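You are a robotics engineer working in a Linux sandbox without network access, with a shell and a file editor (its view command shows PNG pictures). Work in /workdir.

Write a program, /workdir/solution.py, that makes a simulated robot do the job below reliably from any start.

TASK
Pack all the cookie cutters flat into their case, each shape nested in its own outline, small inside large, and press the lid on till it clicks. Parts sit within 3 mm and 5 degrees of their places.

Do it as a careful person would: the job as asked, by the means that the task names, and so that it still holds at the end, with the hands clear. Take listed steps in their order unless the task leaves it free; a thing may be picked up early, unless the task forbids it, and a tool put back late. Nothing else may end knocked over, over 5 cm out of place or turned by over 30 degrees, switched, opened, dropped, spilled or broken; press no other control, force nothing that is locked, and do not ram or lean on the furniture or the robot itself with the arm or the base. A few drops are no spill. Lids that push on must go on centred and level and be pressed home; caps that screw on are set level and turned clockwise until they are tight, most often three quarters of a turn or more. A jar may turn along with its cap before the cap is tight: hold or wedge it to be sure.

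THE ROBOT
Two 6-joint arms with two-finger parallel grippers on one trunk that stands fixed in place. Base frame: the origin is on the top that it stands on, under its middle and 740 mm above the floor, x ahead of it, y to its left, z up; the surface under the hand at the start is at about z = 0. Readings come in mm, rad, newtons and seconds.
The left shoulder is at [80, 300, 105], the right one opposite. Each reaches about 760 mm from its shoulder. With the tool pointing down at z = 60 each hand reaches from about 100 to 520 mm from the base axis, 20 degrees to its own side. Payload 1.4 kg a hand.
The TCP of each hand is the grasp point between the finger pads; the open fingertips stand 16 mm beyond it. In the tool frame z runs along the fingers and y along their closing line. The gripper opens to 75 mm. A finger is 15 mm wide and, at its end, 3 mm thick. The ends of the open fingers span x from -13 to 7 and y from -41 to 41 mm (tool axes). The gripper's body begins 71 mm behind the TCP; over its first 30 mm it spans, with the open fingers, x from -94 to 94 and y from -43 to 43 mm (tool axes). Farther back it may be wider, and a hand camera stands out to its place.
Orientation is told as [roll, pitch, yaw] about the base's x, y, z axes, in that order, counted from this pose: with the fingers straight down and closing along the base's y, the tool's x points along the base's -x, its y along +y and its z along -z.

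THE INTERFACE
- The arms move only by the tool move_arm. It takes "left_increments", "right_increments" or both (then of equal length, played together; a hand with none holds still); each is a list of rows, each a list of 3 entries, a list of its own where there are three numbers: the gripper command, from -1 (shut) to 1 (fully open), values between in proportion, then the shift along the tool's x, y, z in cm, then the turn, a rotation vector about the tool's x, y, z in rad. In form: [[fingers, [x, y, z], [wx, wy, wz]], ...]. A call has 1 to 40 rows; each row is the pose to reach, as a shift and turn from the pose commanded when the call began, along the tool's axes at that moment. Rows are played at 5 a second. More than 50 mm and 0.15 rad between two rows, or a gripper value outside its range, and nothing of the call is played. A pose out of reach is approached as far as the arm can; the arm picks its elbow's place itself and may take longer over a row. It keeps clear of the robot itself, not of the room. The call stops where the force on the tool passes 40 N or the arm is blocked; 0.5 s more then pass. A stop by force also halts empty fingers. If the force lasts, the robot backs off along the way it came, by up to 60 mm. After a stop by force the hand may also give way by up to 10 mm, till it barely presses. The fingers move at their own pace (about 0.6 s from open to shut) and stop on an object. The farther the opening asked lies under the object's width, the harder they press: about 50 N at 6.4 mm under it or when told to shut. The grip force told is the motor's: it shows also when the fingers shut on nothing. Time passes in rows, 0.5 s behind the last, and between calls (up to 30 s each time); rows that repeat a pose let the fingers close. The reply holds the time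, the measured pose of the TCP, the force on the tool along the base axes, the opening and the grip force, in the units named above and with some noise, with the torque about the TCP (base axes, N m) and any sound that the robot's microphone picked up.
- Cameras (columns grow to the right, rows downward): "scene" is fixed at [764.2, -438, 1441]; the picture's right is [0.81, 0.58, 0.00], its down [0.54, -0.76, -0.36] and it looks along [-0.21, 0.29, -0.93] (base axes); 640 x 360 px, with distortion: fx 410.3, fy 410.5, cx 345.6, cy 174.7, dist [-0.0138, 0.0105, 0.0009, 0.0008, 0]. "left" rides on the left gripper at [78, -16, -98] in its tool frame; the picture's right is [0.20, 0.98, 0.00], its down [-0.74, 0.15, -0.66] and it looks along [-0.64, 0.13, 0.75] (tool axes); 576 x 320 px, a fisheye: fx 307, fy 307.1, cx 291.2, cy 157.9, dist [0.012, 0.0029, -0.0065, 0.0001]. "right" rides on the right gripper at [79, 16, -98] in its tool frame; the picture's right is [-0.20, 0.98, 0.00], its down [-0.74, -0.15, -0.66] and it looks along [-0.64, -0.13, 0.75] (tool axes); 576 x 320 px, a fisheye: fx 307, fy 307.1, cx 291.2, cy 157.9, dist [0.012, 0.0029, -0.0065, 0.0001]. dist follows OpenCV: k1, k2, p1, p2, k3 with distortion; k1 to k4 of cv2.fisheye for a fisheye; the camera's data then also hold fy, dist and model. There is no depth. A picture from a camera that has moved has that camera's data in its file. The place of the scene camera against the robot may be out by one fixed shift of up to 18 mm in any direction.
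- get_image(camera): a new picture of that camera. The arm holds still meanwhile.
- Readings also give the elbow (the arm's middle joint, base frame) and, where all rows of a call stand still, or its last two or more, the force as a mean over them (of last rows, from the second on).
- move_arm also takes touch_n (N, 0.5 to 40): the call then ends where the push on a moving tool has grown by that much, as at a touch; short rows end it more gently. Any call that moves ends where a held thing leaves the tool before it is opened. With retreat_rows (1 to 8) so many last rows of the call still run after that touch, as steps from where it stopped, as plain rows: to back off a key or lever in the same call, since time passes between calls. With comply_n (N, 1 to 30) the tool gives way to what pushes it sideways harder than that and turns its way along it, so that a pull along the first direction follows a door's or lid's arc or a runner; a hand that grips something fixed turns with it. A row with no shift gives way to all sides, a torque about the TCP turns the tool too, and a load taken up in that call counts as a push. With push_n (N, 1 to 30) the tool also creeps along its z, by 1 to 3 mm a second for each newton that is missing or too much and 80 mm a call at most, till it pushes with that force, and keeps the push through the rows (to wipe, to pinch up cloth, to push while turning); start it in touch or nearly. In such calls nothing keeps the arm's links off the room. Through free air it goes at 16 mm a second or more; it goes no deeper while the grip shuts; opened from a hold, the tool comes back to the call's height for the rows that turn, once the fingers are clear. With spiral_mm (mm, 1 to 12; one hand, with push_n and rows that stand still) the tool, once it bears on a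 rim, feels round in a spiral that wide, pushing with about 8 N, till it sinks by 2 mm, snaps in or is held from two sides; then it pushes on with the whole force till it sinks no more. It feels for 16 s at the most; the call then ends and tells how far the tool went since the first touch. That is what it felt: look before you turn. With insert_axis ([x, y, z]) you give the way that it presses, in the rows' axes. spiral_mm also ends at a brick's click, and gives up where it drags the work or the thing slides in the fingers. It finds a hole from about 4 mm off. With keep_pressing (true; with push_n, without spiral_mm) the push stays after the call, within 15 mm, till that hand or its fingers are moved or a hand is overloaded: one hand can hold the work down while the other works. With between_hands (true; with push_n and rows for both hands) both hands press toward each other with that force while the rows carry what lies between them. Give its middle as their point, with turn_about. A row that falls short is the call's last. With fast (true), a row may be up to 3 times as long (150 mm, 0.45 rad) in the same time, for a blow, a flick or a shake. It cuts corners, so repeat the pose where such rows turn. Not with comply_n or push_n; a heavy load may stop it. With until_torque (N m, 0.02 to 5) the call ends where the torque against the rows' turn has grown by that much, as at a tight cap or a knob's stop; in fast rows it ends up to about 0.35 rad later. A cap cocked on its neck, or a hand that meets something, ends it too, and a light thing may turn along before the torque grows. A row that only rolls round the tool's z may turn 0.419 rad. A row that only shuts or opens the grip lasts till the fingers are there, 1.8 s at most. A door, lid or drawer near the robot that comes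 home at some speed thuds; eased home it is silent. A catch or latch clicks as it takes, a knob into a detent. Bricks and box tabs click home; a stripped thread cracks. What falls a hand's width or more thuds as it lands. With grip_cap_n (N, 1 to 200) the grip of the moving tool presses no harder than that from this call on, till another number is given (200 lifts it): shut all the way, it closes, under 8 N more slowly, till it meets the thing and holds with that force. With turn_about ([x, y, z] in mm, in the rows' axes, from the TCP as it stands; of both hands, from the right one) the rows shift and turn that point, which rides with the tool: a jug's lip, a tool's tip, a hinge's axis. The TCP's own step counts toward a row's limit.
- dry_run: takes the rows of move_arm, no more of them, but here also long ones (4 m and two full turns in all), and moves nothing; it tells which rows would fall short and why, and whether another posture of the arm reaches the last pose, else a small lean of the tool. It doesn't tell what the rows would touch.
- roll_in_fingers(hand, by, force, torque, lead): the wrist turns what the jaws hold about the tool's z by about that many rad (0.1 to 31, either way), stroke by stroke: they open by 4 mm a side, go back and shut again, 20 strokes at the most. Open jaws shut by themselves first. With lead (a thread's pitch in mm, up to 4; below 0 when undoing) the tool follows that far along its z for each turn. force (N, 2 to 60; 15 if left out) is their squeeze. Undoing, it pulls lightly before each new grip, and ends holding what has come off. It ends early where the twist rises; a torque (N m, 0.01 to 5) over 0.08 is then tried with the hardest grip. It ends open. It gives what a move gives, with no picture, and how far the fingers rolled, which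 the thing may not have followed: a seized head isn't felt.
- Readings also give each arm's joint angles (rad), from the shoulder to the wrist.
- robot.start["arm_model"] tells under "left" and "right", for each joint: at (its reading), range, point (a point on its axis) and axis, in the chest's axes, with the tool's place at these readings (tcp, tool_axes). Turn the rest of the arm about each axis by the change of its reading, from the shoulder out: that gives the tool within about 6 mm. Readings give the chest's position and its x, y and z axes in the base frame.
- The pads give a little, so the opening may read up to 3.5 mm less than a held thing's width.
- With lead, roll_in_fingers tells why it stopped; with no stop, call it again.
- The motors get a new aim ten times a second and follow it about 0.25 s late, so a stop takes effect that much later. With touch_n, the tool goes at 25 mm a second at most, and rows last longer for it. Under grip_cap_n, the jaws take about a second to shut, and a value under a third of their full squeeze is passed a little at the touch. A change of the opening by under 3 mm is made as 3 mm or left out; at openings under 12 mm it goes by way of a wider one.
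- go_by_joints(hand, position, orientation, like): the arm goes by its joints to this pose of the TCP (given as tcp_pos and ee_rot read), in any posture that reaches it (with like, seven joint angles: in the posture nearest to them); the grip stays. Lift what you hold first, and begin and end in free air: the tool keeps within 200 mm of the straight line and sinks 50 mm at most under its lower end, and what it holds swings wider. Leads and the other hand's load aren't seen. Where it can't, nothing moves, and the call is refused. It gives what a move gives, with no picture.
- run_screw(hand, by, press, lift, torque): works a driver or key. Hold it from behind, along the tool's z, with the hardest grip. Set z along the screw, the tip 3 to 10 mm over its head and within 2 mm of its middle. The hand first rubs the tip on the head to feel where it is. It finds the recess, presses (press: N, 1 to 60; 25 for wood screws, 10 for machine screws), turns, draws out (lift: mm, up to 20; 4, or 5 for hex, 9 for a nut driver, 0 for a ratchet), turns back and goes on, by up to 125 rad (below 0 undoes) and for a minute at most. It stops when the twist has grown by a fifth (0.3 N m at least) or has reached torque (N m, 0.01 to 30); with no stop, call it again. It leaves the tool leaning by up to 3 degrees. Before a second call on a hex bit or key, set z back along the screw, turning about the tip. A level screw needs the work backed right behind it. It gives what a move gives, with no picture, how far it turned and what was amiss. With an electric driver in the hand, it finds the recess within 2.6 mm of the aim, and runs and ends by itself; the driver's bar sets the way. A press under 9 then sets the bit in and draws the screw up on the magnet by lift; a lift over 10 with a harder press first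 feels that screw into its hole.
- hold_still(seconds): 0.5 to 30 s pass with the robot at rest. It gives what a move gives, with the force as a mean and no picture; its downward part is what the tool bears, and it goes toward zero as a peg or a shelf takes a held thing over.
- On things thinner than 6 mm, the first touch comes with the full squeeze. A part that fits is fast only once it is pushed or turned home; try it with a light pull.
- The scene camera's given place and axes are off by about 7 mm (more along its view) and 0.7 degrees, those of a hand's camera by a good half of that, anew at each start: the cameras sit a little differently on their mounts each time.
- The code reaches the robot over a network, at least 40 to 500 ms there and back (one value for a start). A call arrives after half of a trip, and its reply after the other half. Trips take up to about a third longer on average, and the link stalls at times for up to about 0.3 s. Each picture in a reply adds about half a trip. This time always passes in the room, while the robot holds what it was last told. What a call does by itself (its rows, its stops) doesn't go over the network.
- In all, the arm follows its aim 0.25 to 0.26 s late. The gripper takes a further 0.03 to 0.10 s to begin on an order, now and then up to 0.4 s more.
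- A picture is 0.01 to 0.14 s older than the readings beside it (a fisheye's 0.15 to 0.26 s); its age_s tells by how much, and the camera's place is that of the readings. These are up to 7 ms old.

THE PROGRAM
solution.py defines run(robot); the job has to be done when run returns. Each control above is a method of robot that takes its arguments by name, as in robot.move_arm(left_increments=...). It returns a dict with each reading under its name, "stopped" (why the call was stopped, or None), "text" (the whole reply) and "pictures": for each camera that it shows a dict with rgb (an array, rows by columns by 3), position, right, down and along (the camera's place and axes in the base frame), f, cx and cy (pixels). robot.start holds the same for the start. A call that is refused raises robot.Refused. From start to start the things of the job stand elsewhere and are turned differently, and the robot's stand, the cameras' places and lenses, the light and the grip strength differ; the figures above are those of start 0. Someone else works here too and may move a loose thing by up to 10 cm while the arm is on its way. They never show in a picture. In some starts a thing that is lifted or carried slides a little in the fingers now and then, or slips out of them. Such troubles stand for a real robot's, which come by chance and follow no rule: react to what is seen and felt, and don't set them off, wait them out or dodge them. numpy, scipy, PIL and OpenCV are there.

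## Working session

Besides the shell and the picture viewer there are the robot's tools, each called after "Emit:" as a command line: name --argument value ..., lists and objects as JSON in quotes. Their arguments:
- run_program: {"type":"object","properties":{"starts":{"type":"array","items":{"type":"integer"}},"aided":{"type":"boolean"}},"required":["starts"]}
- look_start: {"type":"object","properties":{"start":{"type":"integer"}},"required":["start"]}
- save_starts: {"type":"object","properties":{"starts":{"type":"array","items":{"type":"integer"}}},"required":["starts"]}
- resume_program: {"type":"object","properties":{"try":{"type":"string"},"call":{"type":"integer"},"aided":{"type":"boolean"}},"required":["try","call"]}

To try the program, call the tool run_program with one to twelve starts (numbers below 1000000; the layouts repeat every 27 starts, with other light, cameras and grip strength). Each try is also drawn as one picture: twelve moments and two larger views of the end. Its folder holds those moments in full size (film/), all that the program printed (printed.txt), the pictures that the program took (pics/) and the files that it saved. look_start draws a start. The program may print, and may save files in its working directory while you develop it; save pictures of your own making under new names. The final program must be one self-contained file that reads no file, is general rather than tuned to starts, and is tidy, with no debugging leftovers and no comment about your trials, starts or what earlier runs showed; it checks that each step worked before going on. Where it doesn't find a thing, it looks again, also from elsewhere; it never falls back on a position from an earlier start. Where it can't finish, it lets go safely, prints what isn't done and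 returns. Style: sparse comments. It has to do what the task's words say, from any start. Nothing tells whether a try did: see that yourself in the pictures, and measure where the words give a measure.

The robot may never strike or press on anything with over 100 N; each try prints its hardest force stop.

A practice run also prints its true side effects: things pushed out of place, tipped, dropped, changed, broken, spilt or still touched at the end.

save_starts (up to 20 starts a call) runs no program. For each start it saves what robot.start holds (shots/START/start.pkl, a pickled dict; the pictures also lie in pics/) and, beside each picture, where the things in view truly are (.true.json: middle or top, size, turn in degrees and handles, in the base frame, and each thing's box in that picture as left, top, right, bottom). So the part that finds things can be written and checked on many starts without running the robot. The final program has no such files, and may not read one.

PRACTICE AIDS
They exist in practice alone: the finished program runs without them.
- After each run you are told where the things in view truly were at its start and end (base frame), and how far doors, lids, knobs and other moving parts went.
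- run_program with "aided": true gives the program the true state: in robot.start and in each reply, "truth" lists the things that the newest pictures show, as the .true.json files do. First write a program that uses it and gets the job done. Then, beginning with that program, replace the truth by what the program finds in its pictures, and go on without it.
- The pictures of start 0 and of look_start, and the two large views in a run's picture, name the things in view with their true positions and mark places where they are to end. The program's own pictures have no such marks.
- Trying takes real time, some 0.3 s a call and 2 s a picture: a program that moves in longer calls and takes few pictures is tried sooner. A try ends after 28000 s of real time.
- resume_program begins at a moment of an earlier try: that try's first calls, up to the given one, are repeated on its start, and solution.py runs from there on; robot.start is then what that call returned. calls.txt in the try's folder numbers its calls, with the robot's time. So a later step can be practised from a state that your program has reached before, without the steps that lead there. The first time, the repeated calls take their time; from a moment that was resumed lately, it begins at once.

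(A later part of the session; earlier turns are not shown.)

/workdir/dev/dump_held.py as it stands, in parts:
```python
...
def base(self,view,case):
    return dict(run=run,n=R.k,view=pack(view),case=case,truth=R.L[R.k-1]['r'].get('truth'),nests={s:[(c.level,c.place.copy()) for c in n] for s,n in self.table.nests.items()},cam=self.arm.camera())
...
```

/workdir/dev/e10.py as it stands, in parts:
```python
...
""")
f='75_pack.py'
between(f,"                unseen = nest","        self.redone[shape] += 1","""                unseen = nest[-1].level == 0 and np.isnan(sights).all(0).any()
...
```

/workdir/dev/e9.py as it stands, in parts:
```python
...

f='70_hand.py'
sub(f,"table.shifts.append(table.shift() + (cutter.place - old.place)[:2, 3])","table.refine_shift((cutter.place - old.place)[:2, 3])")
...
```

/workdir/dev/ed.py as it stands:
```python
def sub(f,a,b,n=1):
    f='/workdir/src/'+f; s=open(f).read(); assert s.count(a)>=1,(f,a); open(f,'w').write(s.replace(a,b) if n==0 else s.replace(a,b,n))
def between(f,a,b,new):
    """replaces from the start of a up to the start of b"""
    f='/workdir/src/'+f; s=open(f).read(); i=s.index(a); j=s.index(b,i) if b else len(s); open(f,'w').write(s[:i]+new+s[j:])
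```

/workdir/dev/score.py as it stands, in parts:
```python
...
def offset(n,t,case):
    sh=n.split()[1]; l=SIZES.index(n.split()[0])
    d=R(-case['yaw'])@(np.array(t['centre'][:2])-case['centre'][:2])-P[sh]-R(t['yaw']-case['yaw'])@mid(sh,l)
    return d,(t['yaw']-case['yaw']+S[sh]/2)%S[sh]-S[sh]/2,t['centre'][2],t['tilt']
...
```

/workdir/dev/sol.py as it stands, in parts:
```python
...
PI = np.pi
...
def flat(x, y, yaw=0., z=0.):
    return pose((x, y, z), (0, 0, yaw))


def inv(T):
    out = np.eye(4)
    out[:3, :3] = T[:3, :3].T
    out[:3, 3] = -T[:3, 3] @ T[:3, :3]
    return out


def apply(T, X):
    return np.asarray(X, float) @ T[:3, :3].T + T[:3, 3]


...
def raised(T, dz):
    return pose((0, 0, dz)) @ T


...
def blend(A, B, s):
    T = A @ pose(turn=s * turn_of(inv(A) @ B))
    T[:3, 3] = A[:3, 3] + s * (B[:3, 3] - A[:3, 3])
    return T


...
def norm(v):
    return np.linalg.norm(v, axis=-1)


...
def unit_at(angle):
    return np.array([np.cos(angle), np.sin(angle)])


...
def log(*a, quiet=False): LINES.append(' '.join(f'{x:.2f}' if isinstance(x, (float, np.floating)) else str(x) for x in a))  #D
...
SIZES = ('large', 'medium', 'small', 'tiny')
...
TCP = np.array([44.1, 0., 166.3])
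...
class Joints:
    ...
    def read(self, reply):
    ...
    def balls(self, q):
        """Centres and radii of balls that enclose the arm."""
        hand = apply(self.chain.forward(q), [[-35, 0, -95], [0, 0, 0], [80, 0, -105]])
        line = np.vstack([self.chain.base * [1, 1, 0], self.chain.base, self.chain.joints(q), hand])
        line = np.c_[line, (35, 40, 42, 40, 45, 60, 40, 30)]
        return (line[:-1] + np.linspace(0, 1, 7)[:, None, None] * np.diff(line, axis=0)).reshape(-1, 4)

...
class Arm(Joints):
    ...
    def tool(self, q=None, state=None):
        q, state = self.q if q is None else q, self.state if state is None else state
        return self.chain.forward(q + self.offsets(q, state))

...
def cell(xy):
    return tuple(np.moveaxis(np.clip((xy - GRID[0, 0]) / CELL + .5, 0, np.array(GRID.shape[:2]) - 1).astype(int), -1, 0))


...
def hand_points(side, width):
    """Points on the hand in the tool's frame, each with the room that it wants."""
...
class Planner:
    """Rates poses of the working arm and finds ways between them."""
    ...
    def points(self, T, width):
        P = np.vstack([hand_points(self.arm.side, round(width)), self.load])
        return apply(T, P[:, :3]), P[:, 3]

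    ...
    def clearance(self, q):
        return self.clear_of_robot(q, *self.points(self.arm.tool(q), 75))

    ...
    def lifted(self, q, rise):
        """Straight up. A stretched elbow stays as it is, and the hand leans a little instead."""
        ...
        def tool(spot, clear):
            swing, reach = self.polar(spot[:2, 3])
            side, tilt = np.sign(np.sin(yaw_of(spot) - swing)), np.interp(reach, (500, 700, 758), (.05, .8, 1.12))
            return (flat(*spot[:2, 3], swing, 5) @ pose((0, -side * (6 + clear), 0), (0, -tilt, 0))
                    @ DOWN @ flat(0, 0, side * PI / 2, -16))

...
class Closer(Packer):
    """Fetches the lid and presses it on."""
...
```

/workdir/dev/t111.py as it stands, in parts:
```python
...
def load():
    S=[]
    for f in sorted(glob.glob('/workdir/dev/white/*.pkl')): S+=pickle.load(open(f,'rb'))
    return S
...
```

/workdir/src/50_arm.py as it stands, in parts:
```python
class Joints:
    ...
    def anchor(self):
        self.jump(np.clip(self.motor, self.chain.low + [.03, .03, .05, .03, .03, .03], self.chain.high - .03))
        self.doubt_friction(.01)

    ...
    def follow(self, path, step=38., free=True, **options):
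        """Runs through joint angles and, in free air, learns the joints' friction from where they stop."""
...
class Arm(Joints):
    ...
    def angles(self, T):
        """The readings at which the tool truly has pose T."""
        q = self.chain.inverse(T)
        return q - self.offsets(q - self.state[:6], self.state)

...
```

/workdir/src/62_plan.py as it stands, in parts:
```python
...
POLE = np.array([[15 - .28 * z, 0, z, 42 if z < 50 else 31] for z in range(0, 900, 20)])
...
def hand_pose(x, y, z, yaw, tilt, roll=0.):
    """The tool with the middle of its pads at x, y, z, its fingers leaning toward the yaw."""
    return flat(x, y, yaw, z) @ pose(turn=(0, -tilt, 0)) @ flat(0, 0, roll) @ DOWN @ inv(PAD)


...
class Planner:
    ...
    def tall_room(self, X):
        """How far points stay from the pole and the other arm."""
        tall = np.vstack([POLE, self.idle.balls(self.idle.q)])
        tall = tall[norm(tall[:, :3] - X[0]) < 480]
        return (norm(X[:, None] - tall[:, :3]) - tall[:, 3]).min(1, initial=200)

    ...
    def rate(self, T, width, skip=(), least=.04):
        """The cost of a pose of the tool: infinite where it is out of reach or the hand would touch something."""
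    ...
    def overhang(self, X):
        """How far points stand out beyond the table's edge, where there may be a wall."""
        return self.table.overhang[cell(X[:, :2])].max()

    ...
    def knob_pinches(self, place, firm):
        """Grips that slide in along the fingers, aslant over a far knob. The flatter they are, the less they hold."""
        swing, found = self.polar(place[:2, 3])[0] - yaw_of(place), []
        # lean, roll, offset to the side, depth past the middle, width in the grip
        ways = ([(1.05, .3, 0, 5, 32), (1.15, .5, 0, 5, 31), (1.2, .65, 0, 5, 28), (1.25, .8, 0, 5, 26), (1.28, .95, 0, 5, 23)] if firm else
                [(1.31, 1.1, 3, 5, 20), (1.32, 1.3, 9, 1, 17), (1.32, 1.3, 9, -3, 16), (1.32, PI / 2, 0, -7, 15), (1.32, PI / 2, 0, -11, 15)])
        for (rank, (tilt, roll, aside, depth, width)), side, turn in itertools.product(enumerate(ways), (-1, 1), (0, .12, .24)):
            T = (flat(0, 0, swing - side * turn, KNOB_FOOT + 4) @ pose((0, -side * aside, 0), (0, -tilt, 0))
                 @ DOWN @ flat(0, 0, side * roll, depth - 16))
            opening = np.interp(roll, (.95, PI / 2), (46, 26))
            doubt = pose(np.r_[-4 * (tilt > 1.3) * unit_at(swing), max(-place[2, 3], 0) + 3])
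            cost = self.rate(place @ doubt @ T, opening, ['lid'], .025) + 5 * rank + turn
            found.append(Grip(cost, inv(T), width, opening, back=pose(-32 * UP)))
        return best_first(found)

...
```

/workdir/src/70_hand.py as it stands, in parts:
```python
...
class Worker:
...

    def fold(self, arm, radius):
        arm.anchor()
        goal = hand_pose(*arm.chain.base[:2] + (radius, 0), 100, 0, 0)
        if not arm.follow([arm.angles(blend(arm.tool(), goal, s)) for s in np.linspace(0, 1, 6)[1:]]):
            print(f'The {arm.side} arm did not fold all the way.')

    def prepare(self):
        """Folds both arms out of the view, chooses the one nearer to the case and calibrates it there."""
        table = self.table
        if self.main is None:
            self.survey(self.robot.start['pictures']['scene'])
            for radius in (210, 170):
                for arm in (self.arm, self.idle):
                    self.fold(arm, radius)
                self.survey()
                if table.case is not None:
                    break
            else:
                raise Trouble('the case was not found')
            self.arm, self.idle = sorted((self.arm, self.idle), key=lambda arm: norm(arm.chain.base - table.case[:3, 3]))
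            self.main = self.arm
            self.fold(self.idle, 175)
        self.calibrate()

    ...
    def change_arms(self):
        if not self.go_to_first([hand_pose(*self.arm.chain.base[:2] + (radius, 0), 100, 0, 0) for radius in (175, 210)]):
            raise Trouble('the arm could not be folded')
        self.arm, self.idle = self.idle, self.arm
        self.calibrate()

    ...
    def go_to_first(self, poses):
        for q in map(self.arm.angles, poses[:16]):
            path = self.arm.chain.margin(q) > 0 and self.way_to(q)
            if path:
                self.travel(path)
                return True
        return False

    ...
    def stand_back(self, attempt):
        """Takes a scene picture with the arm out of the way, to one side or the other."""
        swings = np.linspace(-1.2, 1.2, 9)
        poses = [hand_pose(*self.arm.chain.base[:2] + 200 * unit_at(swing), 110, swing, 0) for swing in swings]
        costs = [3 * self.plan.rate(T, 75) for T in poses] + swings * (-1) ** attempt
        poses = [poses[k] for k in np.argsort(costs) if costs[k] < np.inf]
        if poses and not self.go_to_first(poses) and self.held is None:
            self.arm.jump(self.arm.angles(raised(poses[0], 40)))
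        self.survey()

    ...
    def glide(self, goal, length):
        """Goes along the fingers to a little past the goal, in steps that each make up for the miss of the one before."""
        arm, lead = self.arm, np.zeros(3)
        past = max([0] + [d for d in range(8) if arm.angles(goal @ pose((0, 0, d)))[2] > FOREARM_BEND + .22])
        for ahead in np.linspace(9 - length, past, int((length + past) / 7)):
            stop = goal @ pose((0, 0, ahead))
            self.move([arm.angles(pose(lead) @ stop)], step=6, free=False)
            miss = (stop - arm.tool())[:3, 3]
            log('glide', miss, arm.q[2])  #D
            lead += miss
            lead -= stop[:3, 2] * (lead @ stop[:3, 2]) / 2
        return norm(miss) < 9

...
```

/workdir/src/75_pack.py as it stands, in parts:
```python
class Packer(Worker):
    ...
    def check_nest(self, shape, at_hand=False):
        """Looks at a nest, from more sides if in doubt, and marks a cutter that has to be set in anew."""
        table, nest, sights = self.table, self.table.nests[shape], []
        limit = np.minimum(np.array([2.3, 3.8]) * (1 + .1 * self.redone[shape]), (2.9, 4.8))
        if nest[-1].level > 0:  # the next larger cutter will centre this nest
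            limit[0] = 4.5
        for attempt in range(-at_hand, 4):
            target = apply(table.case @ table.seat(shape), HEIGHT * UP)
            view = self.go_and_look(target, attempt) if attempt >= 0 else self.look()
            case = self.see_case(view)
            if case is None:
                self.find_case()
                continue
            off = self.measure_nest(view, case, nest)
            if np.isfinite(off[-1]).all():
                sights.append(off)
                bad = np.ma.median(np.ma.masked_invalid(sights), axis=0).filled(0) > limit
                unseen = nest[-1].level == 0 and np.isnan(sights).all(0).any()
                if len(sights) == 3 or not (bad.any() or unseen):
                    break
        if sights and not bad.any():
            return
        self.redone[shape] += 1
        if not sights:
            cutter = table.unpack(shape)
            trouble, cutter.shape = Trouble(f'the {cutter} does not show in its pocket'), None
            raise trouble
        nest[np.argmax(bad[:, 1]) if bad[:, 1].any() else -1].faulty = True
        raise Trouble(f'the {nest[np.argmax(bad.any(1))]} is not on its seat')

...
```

```bash
cd /workdir; sed -n 1,120p src/50_arm.py; grep -n "def grip" -A14 src/50_arm.py
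```

```text
class Joints:
    """Drives an arm by its joint angles, allowing for the friction and the play of its gears."""

    PLAY = np.array([2.6, 0, 0, 0, 0, 0]) / 1000
    GAIN = np.array([.6, .8, 1.1, .45, .4, .6])
    STICK = np.array([[5, 23, 15, 12, 14, 16], [5, 29, 24, 11, 14, 16]]) / 1000
    SCATTER = np.array([2.5, 3., 2.8, 1.2, 1.5, 2.5]) / 1000
    STIFFNESS = np.array([80, 80, 80, 12, 10, 10]) * 1000

    def __init__(self, robot, side):
        self.robot, self.side, self.chain = robot, side, Chain(robot.start, side)
        self.drag = np.array([[4, 14, 9, 9, 8, 8], [4, 17, 17, 9, 8, 8]]) / 1000
        self.stick = self.STICK.copy()
        self.opening, self.q, self.heard = 75., np.zeros(6), ''
        self.read(robot.start)
        self.aim, self.sure = self.motor, False

    def read(self, reply):
        q = np.array(reply[self.side + '_joint angles'])[[0, 1, 3, 4, 5, 6]] - [0, 0, 0, 0, PI / 2, 0]
        if self.side == 'left':
            q *= [-1, 1, 1, 1, -1, -1]
        weight = np.array([10, 10, 10, 1500, 1500, 1500])
        J = self.chain.jacobian(q) * weight[:, None]
        miss = twist(inv(self.chain.forward(q)) @ read_pose(reply, self.side)) * weight
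        self.motor = q + np.linalg.solve(J.T @ J + 2000 ** 2 * np.eye(6), J.T @ miss)
        self.q = np.clip(self.q, self.motor - self.PLAY, self.motor + self.PLAY)
        self.width = reply[self.side + '_finger_gap']
        self.heard += ' '.join(line for line in reply.get('text', '').splitlines() if 'heard' in line)
        self.reply = reply

    def balls(self, q):
        """Centres and radii of balls that enclose the arm."""
        hand = apply(self.chain.forward(q), [[-35, 0, -95], [0, 0, 0], [80, 0, -105]])
        line = np.vstack([self.chain.base * [1, 1, 0], self.chain.base, self.chain.joints(q), hand])
        line = np.c_[line, (35, 40, 42, 40, 45, 60, 40, 30)]
        return (line[:-1] + np.linspace(0, 1, 7)[:, None, None] * np.diff(line, axis=0)).reshape(-1, 4)

    def jump(self, q):
        """Goes to joint angles by the robot's own way. This absolute order makes the commanded pose known."""
        T = self.chain.forward(q)
        angles = Rotation.from_matrix((T @ DOWN)[:3, :3]).as_euler('xyz')
        try:
            self.read(self.robot.go_by_joints(hand=self.side, position=T[:3, 3].tolist(), orientation=angles.tolist(),
                                              like=list(self.reply[self.side + '_joint angles'])))
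        except self.robot.Refused:
            log('ANCHOR refused')  #D
            return
        self.aim, self.sure = (self.motor, False) if self.reply['stopped'] else (q, True)

    def anchor(self):
        self.jump(np.clip(self.motor, self.chain.low + [.03, .03, .05, .03, .03, .03], self.chain.high - .03))
        self.doubt_friction(.01)

    def doubt_friction(self, limit):
        """Forgets what a touch may have added to the learned friction."""
        self.stick = np.clip(self.stick, self.STICK - limit, self.STICK + limit)

    def rows(self, path):
        back, rows, turn = inv(self.chain.forward(self.aim)), [], np.zeros(3)
        for q in path:
            d = twist(back @ self.chain.forward(q))
            turn = min(d[3:], d[3:] - 2 * PI * unit(d[3:]), key=lambda w: norm(w - turn))
            rows.append([self.opening / 37.5 - 1, (d[:3] / 10).tolist(), turn.tolist()])
        return {self.side + '_increments': rows}

    def objection(self, path):
        """What the robot has against a path: None, or 'way', or 'end' if its last pose is at fault."""
        orders = self.in_range(self.orders(path, 38.)[0])
        text = self.robot.dry_run(**self.rows(orders[::-((len(orders) - 1) // 40 + 1)][::-1]))['text']
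        log('dry', text[:200], quiet=True) if 'short' in text else 0  #D
        return None if 'short' not in text else 'end' if 'no clear posture' in text else 'way'

    def in_range(self, path):
        return np.clip(path, self.chain.low + .002, self.chain.high - .002)

    def play(self, path, **options):
        """Plays joint angles as rows and tells whether they ran to their end."""
        for k in range(0, len(path), 24):
            part = self.in_range(path[k:k + 24])
            self.read(self.robot.move_arm(**self.rows(part), **options))
            self.aim = part[-1]
            if self.reply['stopped'] or 'out of reach' in self.reply['text'] or 'short' in self.reply['text']:
                log('STOP', self.reply['text'].split('_elbow')[-1].replace('\n', ' ')[:400])  #D
                self.aim, self.sure = self.motor, False
                return False
        return True

    def grip(self, opening, **options):
        self.opening = min(opening, 75.)
        self.play([self.aim], **options)

    def spaced(self, path, step, careful=True):
        """The path after its first point, cut into rows of at most step mm."""
        fine = [a + (b - a) * k / 4 for a, b in zip(path, path[1:]) for k in range(4)] + path[-1:]
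        poses = [self.chain.forward(q) for q in fine]
        sizes = [max(np.multiply(gap(A, B), (1, 330))) for A, B in zip(poses, poses[1:])]
        # Quick moves of a stretched arm read as a large force.
        sizes = np.maximum(sizes, [np.abs(b - a)[1:3].max() * 300 / max(a[2] - FOREARM_BEND, .15) * careful
                                   for a, b in zip(fine, fine[1:])])
        length = np.r_[0, np.cumsum(sizes) + 1e-6 * np.arange(1, len(fine))]
        marks = np.linspace(0, length[-1], int(length[-1] / step) + 2)[1:]
        return list(np.array([np.interp(marks, length, column) for column in np.array(fine).T]).T)

    def friction(self, table, way, q):
        """How far an order has to lead each joint that goes that way. The shoulder's friction grows with its load."""
        return way * table[(way < 0).astype(int), range(6)] * [1, 1.25 * self.chain.loads(q)[0] + .25, 1, 1, 1, 1]

    def orders(self, path, step):
        """Rows that lead each joint along a path by its friction, with the joints' last ways and changes."""
        link, way, legs = self.q, np.zeros(6), [[self.aim]]
        for q in path:
            change = q - link
            if (change * way < -.002)[1:3].any():  # a heavy joint has to arrive before it turns back
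                legs.append(legs[-1][-1:])
            way = np.where(np.abs(change) > .002, np.sign(change), way)
            link = np.where(np.abs(change) > .002, q, link)
            legs[-1].append(q + self.friction(self.drag, way, q) + way * self.PLAY)
        return [q for leg in legs for q in self.spaced(leg, step) + leg[-1:] * 2], way, change

    def follow(self, path, step=38., free=True, **options):
88:    def grip(self, opening, **options):
89-        self.opening = min(opening, 75.)
90-        self.play([self.aim], **options)
91-
92-    def spaced(self, path, step, careful=True):
93-        """The path after its first point, cut into rows of at most step mm."""
94-        fine = [a + (b - a) * k / 4 for a, b in zip(path, path[1:]) for k in range(4)] + path[-1:]
95-        poses = [self.chain.forward(q) for q in fine]
96-        sizes = [max(np.multiply(gap(A, B), (1, 330))) for A, B in zip(poses, poses[1:])]
97-        # Quick moves of a stretched arm read as a large force.
98-        sizes = np.maximum(sizes, [np.abs(b - a)[1:3].max() * 300 / max(a[2] - FOREARM_BEND, .15) * careful
99-                                   for a, b in zip(fine, fine[1:])])
100-        length = np.r_[0, np.cumsum(sizes) + 1e-6 * np.arange(1, len(fine))]
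101-        marks = np.linspace(0, length[-1], int(length[-1] / step) + 2)[1:]
102-        return list(np.array([np.interp(marks, length, column) for column in np.array(fine).T]).T)
```

```bash
cd /workdir; n=$(grep -n "TROUBLE" runs/071_start388/log.txt | head -1 | cut -d: -f1); sed -n "$((n-16)),$((n+1))p" runs/071_start388/log.txt | cut -c1-170; grep -n "CHECK.*heart" -A1 runs/071_start399/log.txt | cut -c1-170 | tail -8; cd dev; python3 - <<'E'
import pickle,numpy as np
st,L=pickle.load(open('/workdir/runs/071_start388/log.pkl','rb'))
for i,c in enumerate(L):
    if c['call']=='move_arm' and c['kw'].get('grip_cap_n')==20 and i>600:
        for d in L[i-3:i+1]:
            r=d.get('r',{})
            if 'right_tcp_pos' in r: print(i,d['call'],len(d['kw'].get('right_increments',[])),r['time_s'],r['right_tcp_pos'],r['right_joint angles'],r['right_finger_gap'],r['right_force'])
        print()
E
```

```text
#740 right
tip 0.95 [ 0.1 -0.2] True [-0.1  0.  -2.5]
tip 1.08 [-0.4 -0.5] True [-0.1  0.  -2.6]
lid 0.81 138 [ 1.  -3.6  0.3 -0.5  3.4 -6.5]
nudge [  0.    0.   17.8 -27.6  10.6   0. ] [ -1.1  -5.5  16.9 -34.8  11.3   0. ] [ 0.   0.  20.   8.3  6.7  0. ]
nudge [  0.    0.   17.7 -10.7   0.    3.7] [-0.6 -0.9 15.  -5.9  0.3  3.3] [ 0.   0.  20.5  2.3  0.  17.7]
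follow [ 0.5 -4.2 13.1 -9.   1.7 -5.8] [ 0  1 -1  1  0 -1]
glide [0.7 0.2 1.3] 0.82
follow [  2.    6.8 -14.3  11.7   0.3   0.2] [-1  1 -1  1 -1  1]
glide [-0.8 -1.5 -0.7] 0.68
follow [ 1.9 -0.2 -3.7 10.8 -0.1 -1.5] [-1  1 -1  1 -1 -1]
glide [ 1.2  0.1 -0.2] 0.60
follow [  1.2  34.6 -36.1  -6.9  -4.1   0.9] [-1  1 -1  1  0  0]
glide [-4.2 -0.5  6.4] 0.37
take lid 32 0.90 [ -0.1   2.9 -10.9]
follow [ -5.2  10.6 -13.7  13.    2.6  -0.7] [ 1 -1  1 -1  1  1]
TROUBLE the fingers missed the lid 
follow [ 0.   1.3  1.8 -3.5 -1.6 -1.9] [ 0 -1  0  1  0  0]
845:CHECK large heart cutter 0.76 0.75 [0.  1.1] [-0.1  1.2 -0.   6.1 18.8]
846-  inner [1.4 0.4 2.2 0.1 1.1 0. ]
--
852:CHECK large heart cutter 0.74 0.76 [0.6 0.8] [  0.6   0.    0.8 -23.   -1.6]
853-  inner [1.5 0.1 2.2 0.2 1.  0.3]
--
1276:CHECK large heart cutter 0.76 0.75 [0.1 1.1] [ 0.1  1.9 -0.6 12.8 20.5]
1277-  inner [1.4 0.3 2.2 0.1 1.1 0.3]
720 move_arm 10 792.7 [788.8, -277.4, 21.9] [0.007, 1.237, 0.0, 0.764, -0.024, 1.665, 0.874] 46.2 [-11.7, 0.3, 1.1]
720 move_arm 15 796.3 [796.4, -278.9, 21.9] [0.003, 1.3, 0.0, 0.639, 0.038, 1.665, 0.873] 46.2 [-11.5, 1.2, 1.2]
720 move_arm 22 801.3 [801.7, -277.7, 21.5] [0.005, 1.36, 0.0, 0.52, 0.096, 1.665, 0.873] 46.2 [-3.9, 0.4, 0.7]
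720 move_arm 1 804.9 [804.4, -277.0, 25.4] [0.005, 1.365, 0.0, 0.511, 0.082, 1.66, 0.881] 25.3 [-4.1, -0.7, 1.2]

747 move_arm 14 851.5 [752.3, -286.0, 28.7] [0.023, 1.204, 0.0, 0.602, 0.38, 1.689, 0.415] 44.9 [-10.2, 0.5, 0.0]
747 move_arm 24 856.9 [758.3, -287.0, 25.7] [0.021, 1.288, 0.0, 0.445, 0.454, 1.689, 0.415] 44.9 [1.8, 0.9, 0.9]
747 move_arm 15 860.5 [764.7, -286.3, 18.2] [0.021, 1.344, 0.0, 0.375, 0.452, 1.684, 0.417] 44.9 [5.4, 0.7, 0.7]
747 move_arm 1 864.3 [758.6, -285.6, 14.4] [0.021, 1.351, 0.0, 0.351, 0.504, 1.679, 0.417] 0.9 [2.4, 0.4, 0.8]

772 move_arm 11 916.1 [747.4, -293.0, 31.9] [0.01, 1.141, 0.0, 0.721, 0.312, 1.674, 0.403] 45.1 [-10.9, 0.7, -1.2]
772 move_arm 18 920.3 [756.3, -294.7, 30.6] [0.007, 1.229, 0.0, 0.553, 0.394, 1.674, 0.401] 45.1 [-6.3, 0.3, 0.7]
772 move_arm 23 925.5 [760.7, -293.5, 17.8] [0.009, 1.321, 0.0, 0.41, 0.456, 1.672, 0.403] 45.1 [3.4, 0.1, 0.2]
772 move_arm 1 929.3 [761.1, -291.9, 14.7] [0.01, 1.333, 0.0, 0.398, 0.457, 1.667, 0.405] 0.0 [2.6, 0.1, 1.1]

797 move_arm 9 975.9 [765.2, -300.4, 23.9] [-0.012, 1.157, 0.0, 0.806, 0.112, 1.67, 0.588] 45.1 [-10.7, 0.8, -0.4]
797 move_arm 12 978.9 [771.5, -301.4, 22.7] [-0.012, 1.204, 0.0, 0.719, 0.15, 1.67, 0.588] 45.1 [-11.4, 0.0, 0.1]
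797 move_arm 18 983.1 [778.9, -301.8, 19.1] [-0.014, 1.279, 0.0, 0.583, 0.213, 1.669, 0.588] 45.1 [-9.6, 0.3, 0.4]
797 move_arm 1 985.5 [780.8, -300.1, 23.5] [-0.014, 1.279, 0.0, 0.574, 0.209, 1.656, 0.588] 31.5 [-7.1, -0.1, 1.9]
```

```bash
cd /workdir/dev; grep -n "FOREARM_BEND =" ../src/*.py; cat > t154.py <<'E'
import pickle,sys,glob,re,numpy as np
from score import *
rows=[]
for d in sorted(glob.glob('/workdir/runs/0[4-7]*_start*')):
    try: txt=open(d+'/log.txt').read().splitlines()
    except Exception: continue
    if not any(l.startswith('END') for l in txt) or sum(l.startswith('CHECK large') for l in txt)<8: continue
    st,L=pickle.load(open(d+'/log.pkl','rb')); o={}; case=None
    if not any('truth' in e.get('r',{}) for e in L): continue
    for e in L:
        T={t['name']:t for t in e.get('r',{}).get('truth',[])}
        case=T.get('cookie cutter case',case)
        for n,t in T.items():
            if n.endswith('cutter') and case: o[n]=offset(n,t,case)
    m={}
    for a,b in zip(txt,txt[1:]):
        if a.startswith('CHECK large') and 'inner' in b:
            v=np.array([float(x) for x in b.split('[')[1].strip('] ').split()])[::2]; m[a.split()[2]]=v[::-1]
    for sh,v in m.items():
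        for l,x in enumerate(v):
            n=f'{SIZES[l]} {sh} cutter'
            if n in o and np.isfinite(x): rows.append((x,np.hypot(*o[n][0]),l,sh,d[-12:]))
R=np.array([r[:2] for r in rows]); print(len(R))
for lo,hi in((0,.5),(.5,1),(1,1.5),(1.5,1.9),(1.9,2.3),(2.3,5)):
    k=(R[:,0]>=lo)&(R[:,0]<hi); print(lo,hi,k.sum(),R[k].mean(0).round(2),R[k,1].std().round(2),R[k,1].max(initial=0).round(2))
print([(r[0],round(r[1],1),r[2],r[3],r[4]) for r in rows if r[1]>2.2 or r[0]>1.9])
E
python3 t154.py 2>&1 | sed 's/np.float64//g'
```

```text
795
0 0.5 143 [0.3 0.6] 0.3 1.3
0.5 1 307 [0.7 0.8] 0.42 2.05
1 1.5 238 [1.2 1.1] 0.47 2.24
1.5 1.9 73 [1.6 1.4] 0.6 3.02
1.9 2.3 30 [2.  1.8] 0.71 3.02
2.3 5 4 [2.4 2.4] 0.47 3.02
[((2.0), (1.4), 0, 'round', '/041_start36'), ((2.1), (1.4), 0, 'round', '/041_start40'), ((2.0), (1.6), 3, 'round', '/041_start45'), ((2.3), (1.8), 2, 'star', '/041_start45'), ((2.0), (1.7), 1, 'round', '/041_start46'), ((2.3), (2.0), 2, 'round', '/041_start46'), ((2.1), (1.2), 3, 'round', '/041_start46'), ((2.1), (1.1), 2, 'square', '/041_start47'), ((2.0), (1.9), 3, 'round', '/041_start47'), ((2.2), (3.0), 1, 'star', '/041_start50'), ((2.2), (2.9), 2, 'star', '/041_start50'), ((1.5), (2.4), 1, 'round', '/041_start59'), ((1.4), (2.2), 1, 'star', '042_start108'), ((2.0), (3.0), 1, 'square', '042_start108'), ((2.1), (2.5), 2, 'heart', '042_start110'), ((2.5), (3.0), 2, 'square', '042_start111'), ((2.1), (2.5), 2, 'heart', '042_start116'), ((1.7), (2.4), 1, 'round', '042_start119'), ((2.2), (2.0), 1, 'square', '042_start119'), ((1.5), (2.5), 2, 'heart', '046_start138'), ((2.0), (2.5), 2, 'heart', '/046_start83'), ((2.0), (1.6), 3, 'round', '/046_start89'), ((1.7), (2.5), 2, 'heart', '/046_start91'), ((1.7), (2.6), 3, 'round', '/046_start92'), ((1.9), (2.5),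 2, 'heart', '/046_start92'), ((2.1), (1.1), 0, 'heart', '047_start220'), ((2.0), (1.1), 0, 'heart', '047_start232'), ((2.3), (2.6), 3, 'round', '056_start270'), ((2.1), (0.4), 0, 'square', '056_start283'), ((2.2), (1.4), 3, 'round', '056_start285'), ((1.8), (2.6), 2, 'round', '056_start286'), ((1.8), (3.0), 1, 'heart', '057_start287'), ((2.0), (2.5), 2, 'heart', '057_start287'), ((2.1), (2.4), 2, 'star', '057_start288'), ((2.0), (1.5), 0, 'heart', '057_start330'), ((2.2), (1.5), 0, 'heart', '071_start384'), ((2.2), (3.0), 1, 'heart', '071_start399')]
```

```bash
cd /workdir; n=$(grep -n "TROUBLE" runs/071_start399/log.txt | head -1 | cut -d: -f1); sed -n "$((n-24)),$((n+4))p" runs/071_start399/log.txt | cut -c1-190; grep -n "FOREARM_BEND" src/40_kin.py | head -2; cat dev/pics.py | head -20
```

```text
survey 0 0 0 [-10.6  10.8]
follow [ 5.9  0.   1.8 -2.6 -3.5  5.1] [ 1  1  1 -1 -1  1]
#501 right
tip 1.04 [-0.2 -0.1] True [-1.9  0.7 -2. ]
tip 1.01 [0.2 0.2] True [-1.8  0.6 -1.9]
spot 0 [276. 216.] 0.00 star 0.98 163
pick large star cutter [280.9 211.    1. ] cost 7.73 q [1090.4  955.1  830.3  891.  -339.2 -656.3] tilt 0.54 69.37
follow [ -7.3 -19.6   3.5 -31.4 -13.5   2. ] [-1  1 -1 -1 -1 -1]
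ANCHOR refused
#506 right
tip 1.05 [ 0.2 -0.2] True [-1.9  0.5 -1.9]
tip 0.97 [-0.1  0.3] True [-1.9  0.6 -1.9]
again 0.95 127 [-0.3  0.4 -0.5  2.4 17.4  3.7]
follow [ -5.5 -61.7  -5.6 -44.5 -21.3  -5.9] [ 1  1 -1 -1  1 -1]
#508 right
tip 1.01 [-0.1 -0.3] True [-1.9  0.6 -1.9]
tip 0.97 [0.1 0.4] True [-1.8  0.6 -1.9]
again 0.93 120 [ 1.  -0.5 -1.6 -3.4  8.8 -2.6]
at grasp [  5.7  16.6  41.4 110.9 -35.8  11.6]
nudge [ 0.   0.   0.  40.   8.7 14. ] [-2.5 -5.6 -5.  19.6 -3.5 13.4] [ 0.   0.   0.  17.  15.3 15.8]
nudge [ 0.   0.   0.  40.  13.8  4.5] [-0.6 -5.4  0.1 18.7  8.8  7. ] [ 0.   0.   0.  22.  20.3 16.4]
nudge [ 0.   0.  12.  28.8  9.7  0. ] [ 0.2 -1.3  1.   9.1  4.9  0.1] [ 0.   0.  20.  27.  25.3  0. ]
nudge [ 0.   0.  16.  15.7  5.   0. ] [-1.2 -7.2 13.6 -2.3  1.1 -0.1] [ 0.   0.  25.  32.  30.3  0. ]
at grasp [  1.6   4.8  44.4  72.2 -19.2 -10.7]
TROUBLE the fingers did not get down beside the large star cutter 
follow [ 0.   0.6 -0.7 -0.9  0.6  0.5] [ 0 -1  0  0  0  0]
#515 scene
survey 0 0 0st [-9.9 10.4]
pick large star cutter [283.1 211.1  -0.7] cost 9.75 q [1085.7  964.3  821.2  895.4 -348.  -658.2] tilt 0.54 69.37
3:SHOULDER, UPPER_ARM, FOREARM, FOREARM_BEND, WRIST = 20., 264., 252.2, .2402, 73.9
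19:        self.low[2] = FOREARM_BEND + .1
"""pics.py RUN out n1 n2 ...: contact sheet of the pictures of those calls, with truth of a name"""
import pickle,sys,cv2,numpy as np
run,out=sys.argv[1:3]; ns=[int(a) for a in sys.argv[3:] if a.isdigit()]; name=[a for a in sys.argv[3:] if not a.isdigit()]
st,L=pickle.load(open(f'/workdir/runs/{run}/log.pkl','rb')); ims=[]
for n in ns:
    r=L[n-1]['r']
    for c,p in r['pictures'].items():
        im=cv2.imdecode(p['rgb'],1)[...,::-1].copy(); im=cv2.resize(im,(576,320))
        cv2.putText(im,str(n),(5,20),0,.7,(255,255,255),2); ims.append(im)
    for t in r.get('truth',[]):
        if name and name[0] in t['name']: print(n,t['name'],t['centre'],t['yaw'],t['tilt'])
while len(ims)%2: ims.append(ims[0]*0)
cv2.imwrite(out,np.vstack([np.hstack(ims[k:k+2]) for k in range(0,len(ims),2)]))
```

```bash
cd /workdir; python3 - <<'E'
import pickle,numpy as np
st,L=pickle.load(open('/workdir/runs/071_start399/log.pkl','rb'))
for i in range(500,516):
    c=L[i]; r=c.get('r',{})
    if 'refused' in c: print(i+1,c['call'],c['refused'][:300]); continue
    if c['call']=='dry_run': print(i+1,'dry',r['text'][:150]); continue
    print(i+1,c['call'],r.get('right_tcp_pos'),r.get('right_force'),r.get('left_tcp_pos'),r.get('left_force'),r.get('left_ee_rot'),r.get('text','').split('chest axes')[-1][55:200].replace('\n',' '))
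E
python3 dev/pics.py 071_start399 pics/a399.png 506 508 515 501; ls runs/071_start399/film | head -20; grep -n "" runs/071_start399/calls.txt | sed -n 505,510p | cut -c1-120
```

```text
501 get_image None None None None None 
502 dry every row is in reach
503 move_arm [299.7, 218.1, 81.3] [-4.5, -10.2, -0.9] [225.7, 307.7, 110.7] [0.2, -0.1, -1.2] [0.036, 0.03, -0.003] 
504 move_arm [299.9, 218.2, 81.3] [-5.4, -8.6, -0.8] [225.7, 307.7, 110.7] [0.6, 0.7, 0.4] [0.036, 0.03, -0.003] 
505 go_by_joints it found no way there; nothing moved
506 get_image None None None None None 
507 move_arm [299.3, 227.8, 74.0] [-4.1, -9.9, 5.5] [224.4, 314.3, 108.9] [0.6, 1.9, -4.9] [0.073, 0.042, 0.01] 
508 get_image None None None None None 
509 move_arm [298.1, 224.4, 77.1] [2.3, 3.1, 3.6] [223.9, 312.1, 108.5] [1.6, 2.2, -2.3] [0.059, 0.044, 0.011] 
510 move_arm [297.5, 220.2, 77.9] [2.4, 2.8, 1.8] [224.0, 309.6, 108.4] [2.0, 1.2, -1.6] [0.046, 0.044, 0.01] 
511 move_arm [297.1, 218.0, 77.3] [2.5, 4.2, 3.7] [223.8, 309.1, 108.3] [1.1, 1.3, -1.4] [0.042, 0.044, 0.01] 
512 move_arm [297.0, 216.0, 76.8] [2.6, 4.0, 2.9] [223.5, 308.8, 108.4] [1.1, 1.3, -1.4] [0.038, 0.045, 0.009] 
513 move_arm [297.0, 216.0, 76.8] [2.8, 3.0, 2.7] [223.5, 308.8, 108.4] [1.8, 0.2, -1.2] [0.038, 0.045, 0.009] 
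514 move_arm [297.4, 216.1, 80.0] [2.3, 2.4, -1.3] [223.8, 306.0, 108.2] [1.9, 1.2, -0.1] [0.023, 0.044, 0.009] 
515 get_image None None None None None 
516 dry every row is in reach
00_0s.png
01_56s.png
02_100s.png
03_180s.png
04_306s.png
05_408s.png
06_531s.png
07_622s.png
08_766s.png
09_931s.png
10_981s.png
11_1123s.png
505:505 650.7 s get_image
506:506 652.9 s move_arm
507:507 653.1 s get_image
508:508 654.6 s move_arm
509:509 656.0 s move_arm
510:510 657.4 s move_arm
```

View /workdir/pics/a399.png

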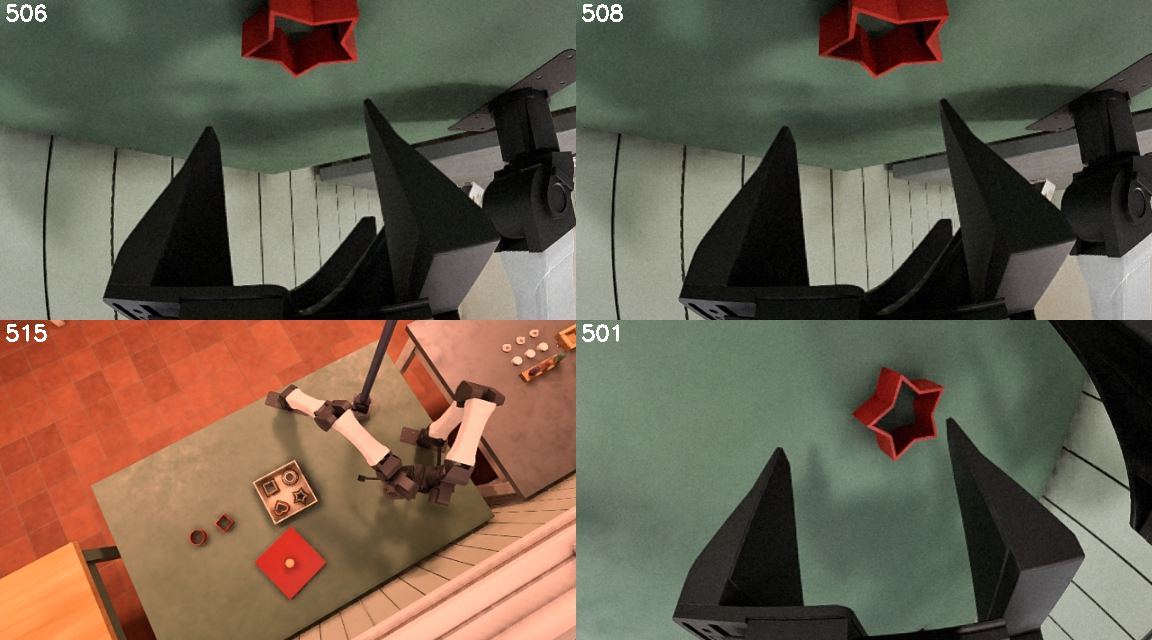

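```bash
cd /workdir/dev; cat > t155.py <<'E'
import pickle
from sol import *
st,L=pickle.load(open('/workdir/runs/071_start399/log.pkl','rb'))
class F: start=st
job=Closer(F); job.arm,job.idle=job.idle,job.arm; plan=Planner(job.arm,job.idle,job.table)
np.set_printoptions(precision=0,suppress=True)
for i in (503,506,513):
    r=L[i]['r']; job.arm.read(r); job.idle.read(r)
    T=job.arm.tool(); S=job.idle.tool()
    X,w=plan.points(T,69); print('model clear',plan.clearance(job.arm.q))
    Y=apply(S,hand_points('left',75)[:,:3]); D=norm(X[:,None]-Y); a,b=np.unravel_index(D.argmin(),D.shape)
    print(D.min(),hand_points('right',69)[a],hand_points('left',75)[b])
    B=job.idle.balls(job.idle.q); E=norm(X[:,None]-B[:,:3])-B[:,3]-w[:,None]; a,b=np.unravel_index(E.argmin(),E.shape); print(E.min(),hand_points('right',69)[a],B[b],X[a])
    print('right TCP in left tool',apply(inv(S),T[:3,3]),'\n',(inv(S)@T)[:3,:3]*100)
q=np.array([1090.4,955.1,830.3,891.,-339.2,-656.3])/1000; print('goal',plan.clearance(q),plan.clearance(plan.lifted(q,34)))
E
python3 t155.py; grep -n "def joints" -A8 ../src/40_kin.py; sed -n 328,358p ../src/62_plan.py
```

```text
model clear -4.217327423378336
14.8908389907091 [-94. -22. -71.   6.] [-76. -43. -71.   6.]
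-4.217327423378336 [-94.   0. -71.   6.] [263. 304. 205.  60.] [284. 247. 190.]
right TCP in left tool [-76. -90.  30.] 
 [[-25.  97.   6.]
 [-79. -24.  57.]
 [ 56.  10.  82.]]
model clear -6.598290595247121
11.558865868260996 [-94.  43. -71.   6.] [ -9. -62. -64.   6.]
-6.598290595247121 [-94.   0. -71.   6.] [263. 307. 202.  60.] [283. 254. 183.]
right TCP in left tool [-76. -90.  31.] 
 [[-27.  96.   5.]
 [-79. -25.  55.]
 [ 54.  11.  83.]]
model clear -5.7400481374366805
14.616279549302412 [-94.  43. -71.   6.] [ -9. -62. -64.   6.]
-5.7400481374366805 [-94.   0. -71.   6.] [263. 304. 202.  60.] [281. 248. 188.]
right TCP in left tool [-73. -90.  29.] 
 [[-24.  97.   5.]
 [-79. -23.  57.]
 [ 56.  10.  82.]]
goal 4.74477264533796 -3.105858177798517
21:    def joints(self, q):
22-        """Places of the elbow, the wrist's first joint and its middle."""
23-        a = np.array([q[1], q[1] + q[2] - FOREARM_BEND, q[1] + q[2] + q[3]])
24-        links = np.array([UPPER_ARM, FOREARM, WRIST])
25-        r = SHOULDER + np.cumsum(links * np.sin(a))
26-        return self.base + np.c_[r * np.cos(q[0]), r * np.sin(q[0]), np.cumsum(links * np.cos(a))]
27-
28-    def loads(self, q):
29-        """Measures of the weight that hangs on the shoulder, the elbow and the wrist."""
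        rise = self.TRAVEL_HEIGHT - self.lowest(q)
        return [q] + [self.lifted(q, h) for h in np.linspace(0, rise, int(rise / 12) + 2)[1:]] if rise > 2 else [q]

    def escapes(self, q):
        """Ways up to the travel height: straight, or else after a step away from the robot's own parts."""
        yield self.climb(q)[1:]
        for distance in (8, 16, 30):
            steps = [self.arm.angles(flat(*xy) @ self.arm.tool(q)) for xy in circle(distance, 8)]
            steps.sort(key=self.clearance, reverse=True)
            yield from (self.climb(step) for step in steps[:5] if self.arm.chain.margin(step) > 0)

    def across(self, stops):
        """Joint angles that pass through the stops and stay level between them."""
        for a, b in zip(stops, stops[1:]):
            low = self.lowest(a), self.lowest(b)
            for s in np.linspace(0, 1, int(np.abs(b - a).max() / .1) + 2)[1:]:
                q = a + s * (b - a)
                yield self.lifted(q, low[0] + s * (low[1] - low[0]) - self.lowest(q)) if s < 1 else q

    def routes(self, start, goal):
        """Clear ways up, across and down; those that keep over the table come first."""
        up, down, spare = self.climb(start), self.climb(goal)[::-1], []
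        allowed = 10 + max(self.overhang(self.points(self.arm.tool(q), 75)[0]) for q in (start, goal))
        least = min(0, self.clearance(up[-1]) - 3, self.clearance(down[0]) - 3)
        for between in itertools.chain([[]], self.detours(up[-1], down[0])):
            path, overhang = [], 0
            for q in self.across([up[-1]] + between + [down[0]]):
                X, want = self.points(self.arm.tool(q), 75)
                path.append(q)
                overhang = max(overhang, self.overhang(X))
                if self.arm.chain.margin(q) < 0 or self.clear_of_robot(q, X, want) < least:
```

```bash
cd /workdir; python3 - <<'E'
import cv2,numpy as np,pickle
st,L=pickle.load(open('runs/071_start399/log.pkl','rb'))
ims=[]
for n in (499,515):
    k=max(i for i in range(n) if L[i]['call']=='get_image' and L[i]['kw']['camera']=='scene')
    im=cv2.imdecode(L[k]['r']['pictures']['scene']['rgb'],1)[...,::-1]
    ims.append(cv2.resize(im[50:230,380:600],None,fx=3,fy=3,interpolation=cv2.INTER_CUBIC))
cv2.imwrite('pics/b399.png',np.hstack(ims))
E
```

```text
(no output)
```

View /workdir/pics/b399.png

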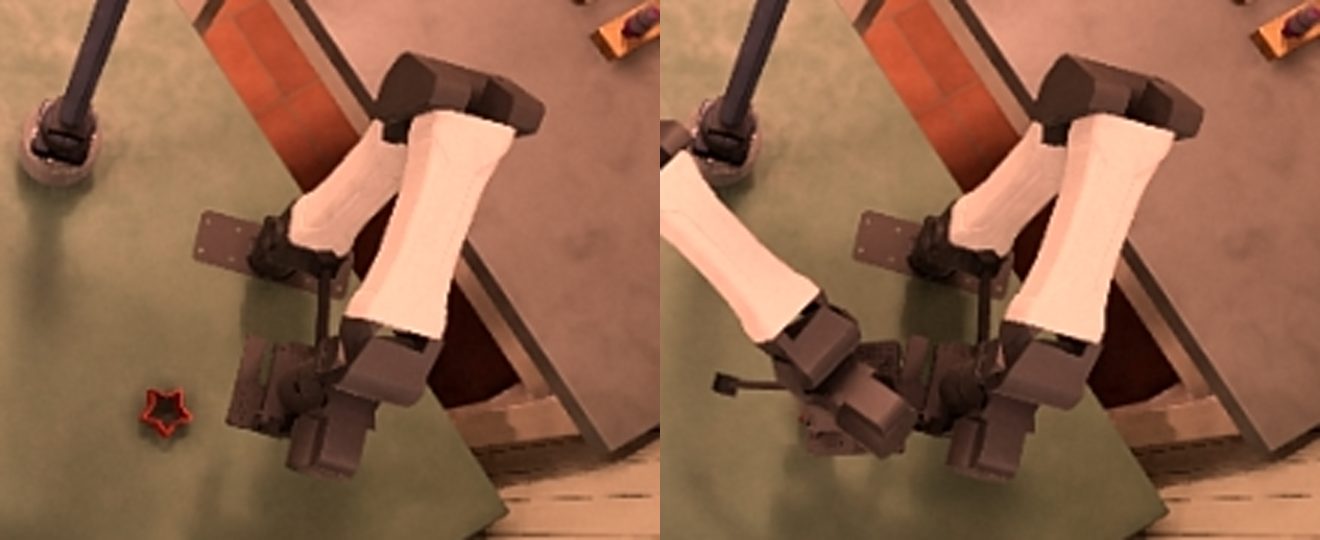

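```bash
cd /workdir/dev; PYTHONPATH=. python3 - <<'E'
from ed import *
between('70_hand.py','    def fold(self, arm, radius):','    def prepare(self):','''    def fold(self, arm, goal):
        arm.anchor()
        if not arm.follow([arm.angles(blend(arm.tool(), goal, s)) for s in np.linspace(0, 1, 6)[1:]]):
            print(f'The {arm.side} arm did not fold all the way.')

    def parking(self, arm):
        """Folded poses of an arm, swung away from the other one as far as it stays well over the table."""
        side, hand = np.sign(arm.chain.base[1]), hand_points(arm.side, 75)[:, :3]
        poses = [arm.folded(175, side * swing) for swing in (.8, .6, .4, .2)]
        poses = [T for T in poses if not self.table.overhang[cell(apply(T, hand)[:, :2] + (0, 30 * side))].any()]
        return poses + [arm.folded(175), arm.folded(210)]

''')
sub('70_hand.py','self.fold(arm, radius)','self.fold(arm, arm.folded(radius))')
sub('70_hand.py','self.fold(self.idle, 175)','self.fold(self.idle, self.parking(self.idle)[0])')
sub('70_hand.py',"self.go_to_first([hand_pose(*self.arm.chain.base[:2] + (radius, 0), 100, 0, 0) for radius in (175, 210)])","self.go_to_first(self.parking(self.arm))")
sub('70_hand.py',"poses = [hand_pose(*self.arm.chain.base[:2] + 200 * unit_at(swing), 110, swing, 0) for swing in swings]","poses = [raised(self.arm.folded(200, swing), 10) for swing in swings]")
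sub('62_plan.py',"tall = np.vstack([POLE, self.idle.balls(self.idle.q)])","tall = np.vstack([POLE, self.idle.balls(self.idle.q) + [0, 0, 0, 14]])")
sub('70_hand.py',"FOREARM_BEND + .22]","FOREARM_BEND + .3]")
sub('75_pack.py',"np.array([2.3, 3.8])","np.array([2.15, 3.8])")
between('62_plan.py','        # lean, roll, offset to the side','            T = (flat(0, 0, swing - side * turn','''        # cost, lean, roll, offset to the side, depth past the middle, width in the grip
        ways = ([(0, 1.05, .3, 0, 5, 32), (.7, 1.15, .5, 0, 5, 31), (3, 1.2, .65, 0, 5, 28), (5, 1.25, .8, 0, 5, 26),
                 (8, 1.28, .95, 0, 5, 23)] if firm else
                [(0, 1.31, 1.1, 3, 5, 20), (2, 1.32, 1.3, 9, 1, 17), (6, 1.32, 1.3, 9, -3, 16),
                 (12, 1.32, PI / 2, 0, -7, 15), (17, 1.32, PI / 2, 0, -11, 15)])
        for (cost, tilt, roll, aside, depth, width), side, turn in itertools.product(ways, (-1, 1), (0, .12, .24)):
''')
sub('62_plan.py',"cost = self.rate(place @ doubt @ T, opening, ['lid'], .025) + 5 * rank + turn","cost += self.rate(place @ doubt @ T, opening, ['lid'], .025) + turn")
E
sed -n 168,215p ../src/50_arm.py
```

```text
class Arm(Joints):
    """An arm that learns from its camera how its true pose differs from the readings.

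    The state of the Kalman filter: joint offsets (6), sag under load (3), the
    camera's seat (6), and x, y, yaw of the case (3) and of one other thing (3).
    """

    SLOT = {'case': slice(15, 18), 'thing': slice(18, 21)}

    def __init__(self, robot, side):
        super().__init__(robot, side)
        self.state = np.r_[np.zeros(6), .018, -.03, .03, np.zeros(12)]
        self.cover = np.diag(np.r_[.002, [.04] * 5, .012, .025, .03, [4.] * 3, [.007] * 3, [1e3] * 6] ** 2)
        self.seat, self.seated = pose((79, 16 if side == 'right' else -16, -98)), False
        self.last_look = self.q

    def offsets(self, q, state):
        return state[:6] + np.r_[0, state[6:9] * (self.chain.loads(q) - [.6, .35, 0]), 0, 0]

    def tool(self, q=None, state=None):
        q, state = self.q if q is None else q, self.state if state is None else state
        return self.chain.forward(q + self.offsets(q, state))

    def mount(self, state=None):
        state = self.state if state is None else state
        return pose(state[9:12], state[12:15]) @ self.seat

    def camera(self):
        return self.tool() @ self.mount()

    def angles(self, T):
        """The readings at which the tool truly has pose T."""
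        q = self.chain.inverse(T)
        return q - self.offsets(q - self.state[:6], self.state)

    def margin(self, T):
        """How far the joints stay from their ends at pose T, both truly and as they read."""
        return min(self.chain.margin(self.angles(T)), (self.chain.inverse(T)[2] - FOREARM_BEND - .1) / 2)

    def loosen(self):
        """Allows for a change of the joints' offsets, as under a new load."""
        self.cover[:6, :6] += np.diag([.002, .008, .008, .012, .008, .008]) ** 2

    def look(self, empty):
        """A picture of the hand's camera, with the gripper marked as blocking it."""
        view = View(self.robot.get_image(camera=self.side)['pictures'][self.side])
```

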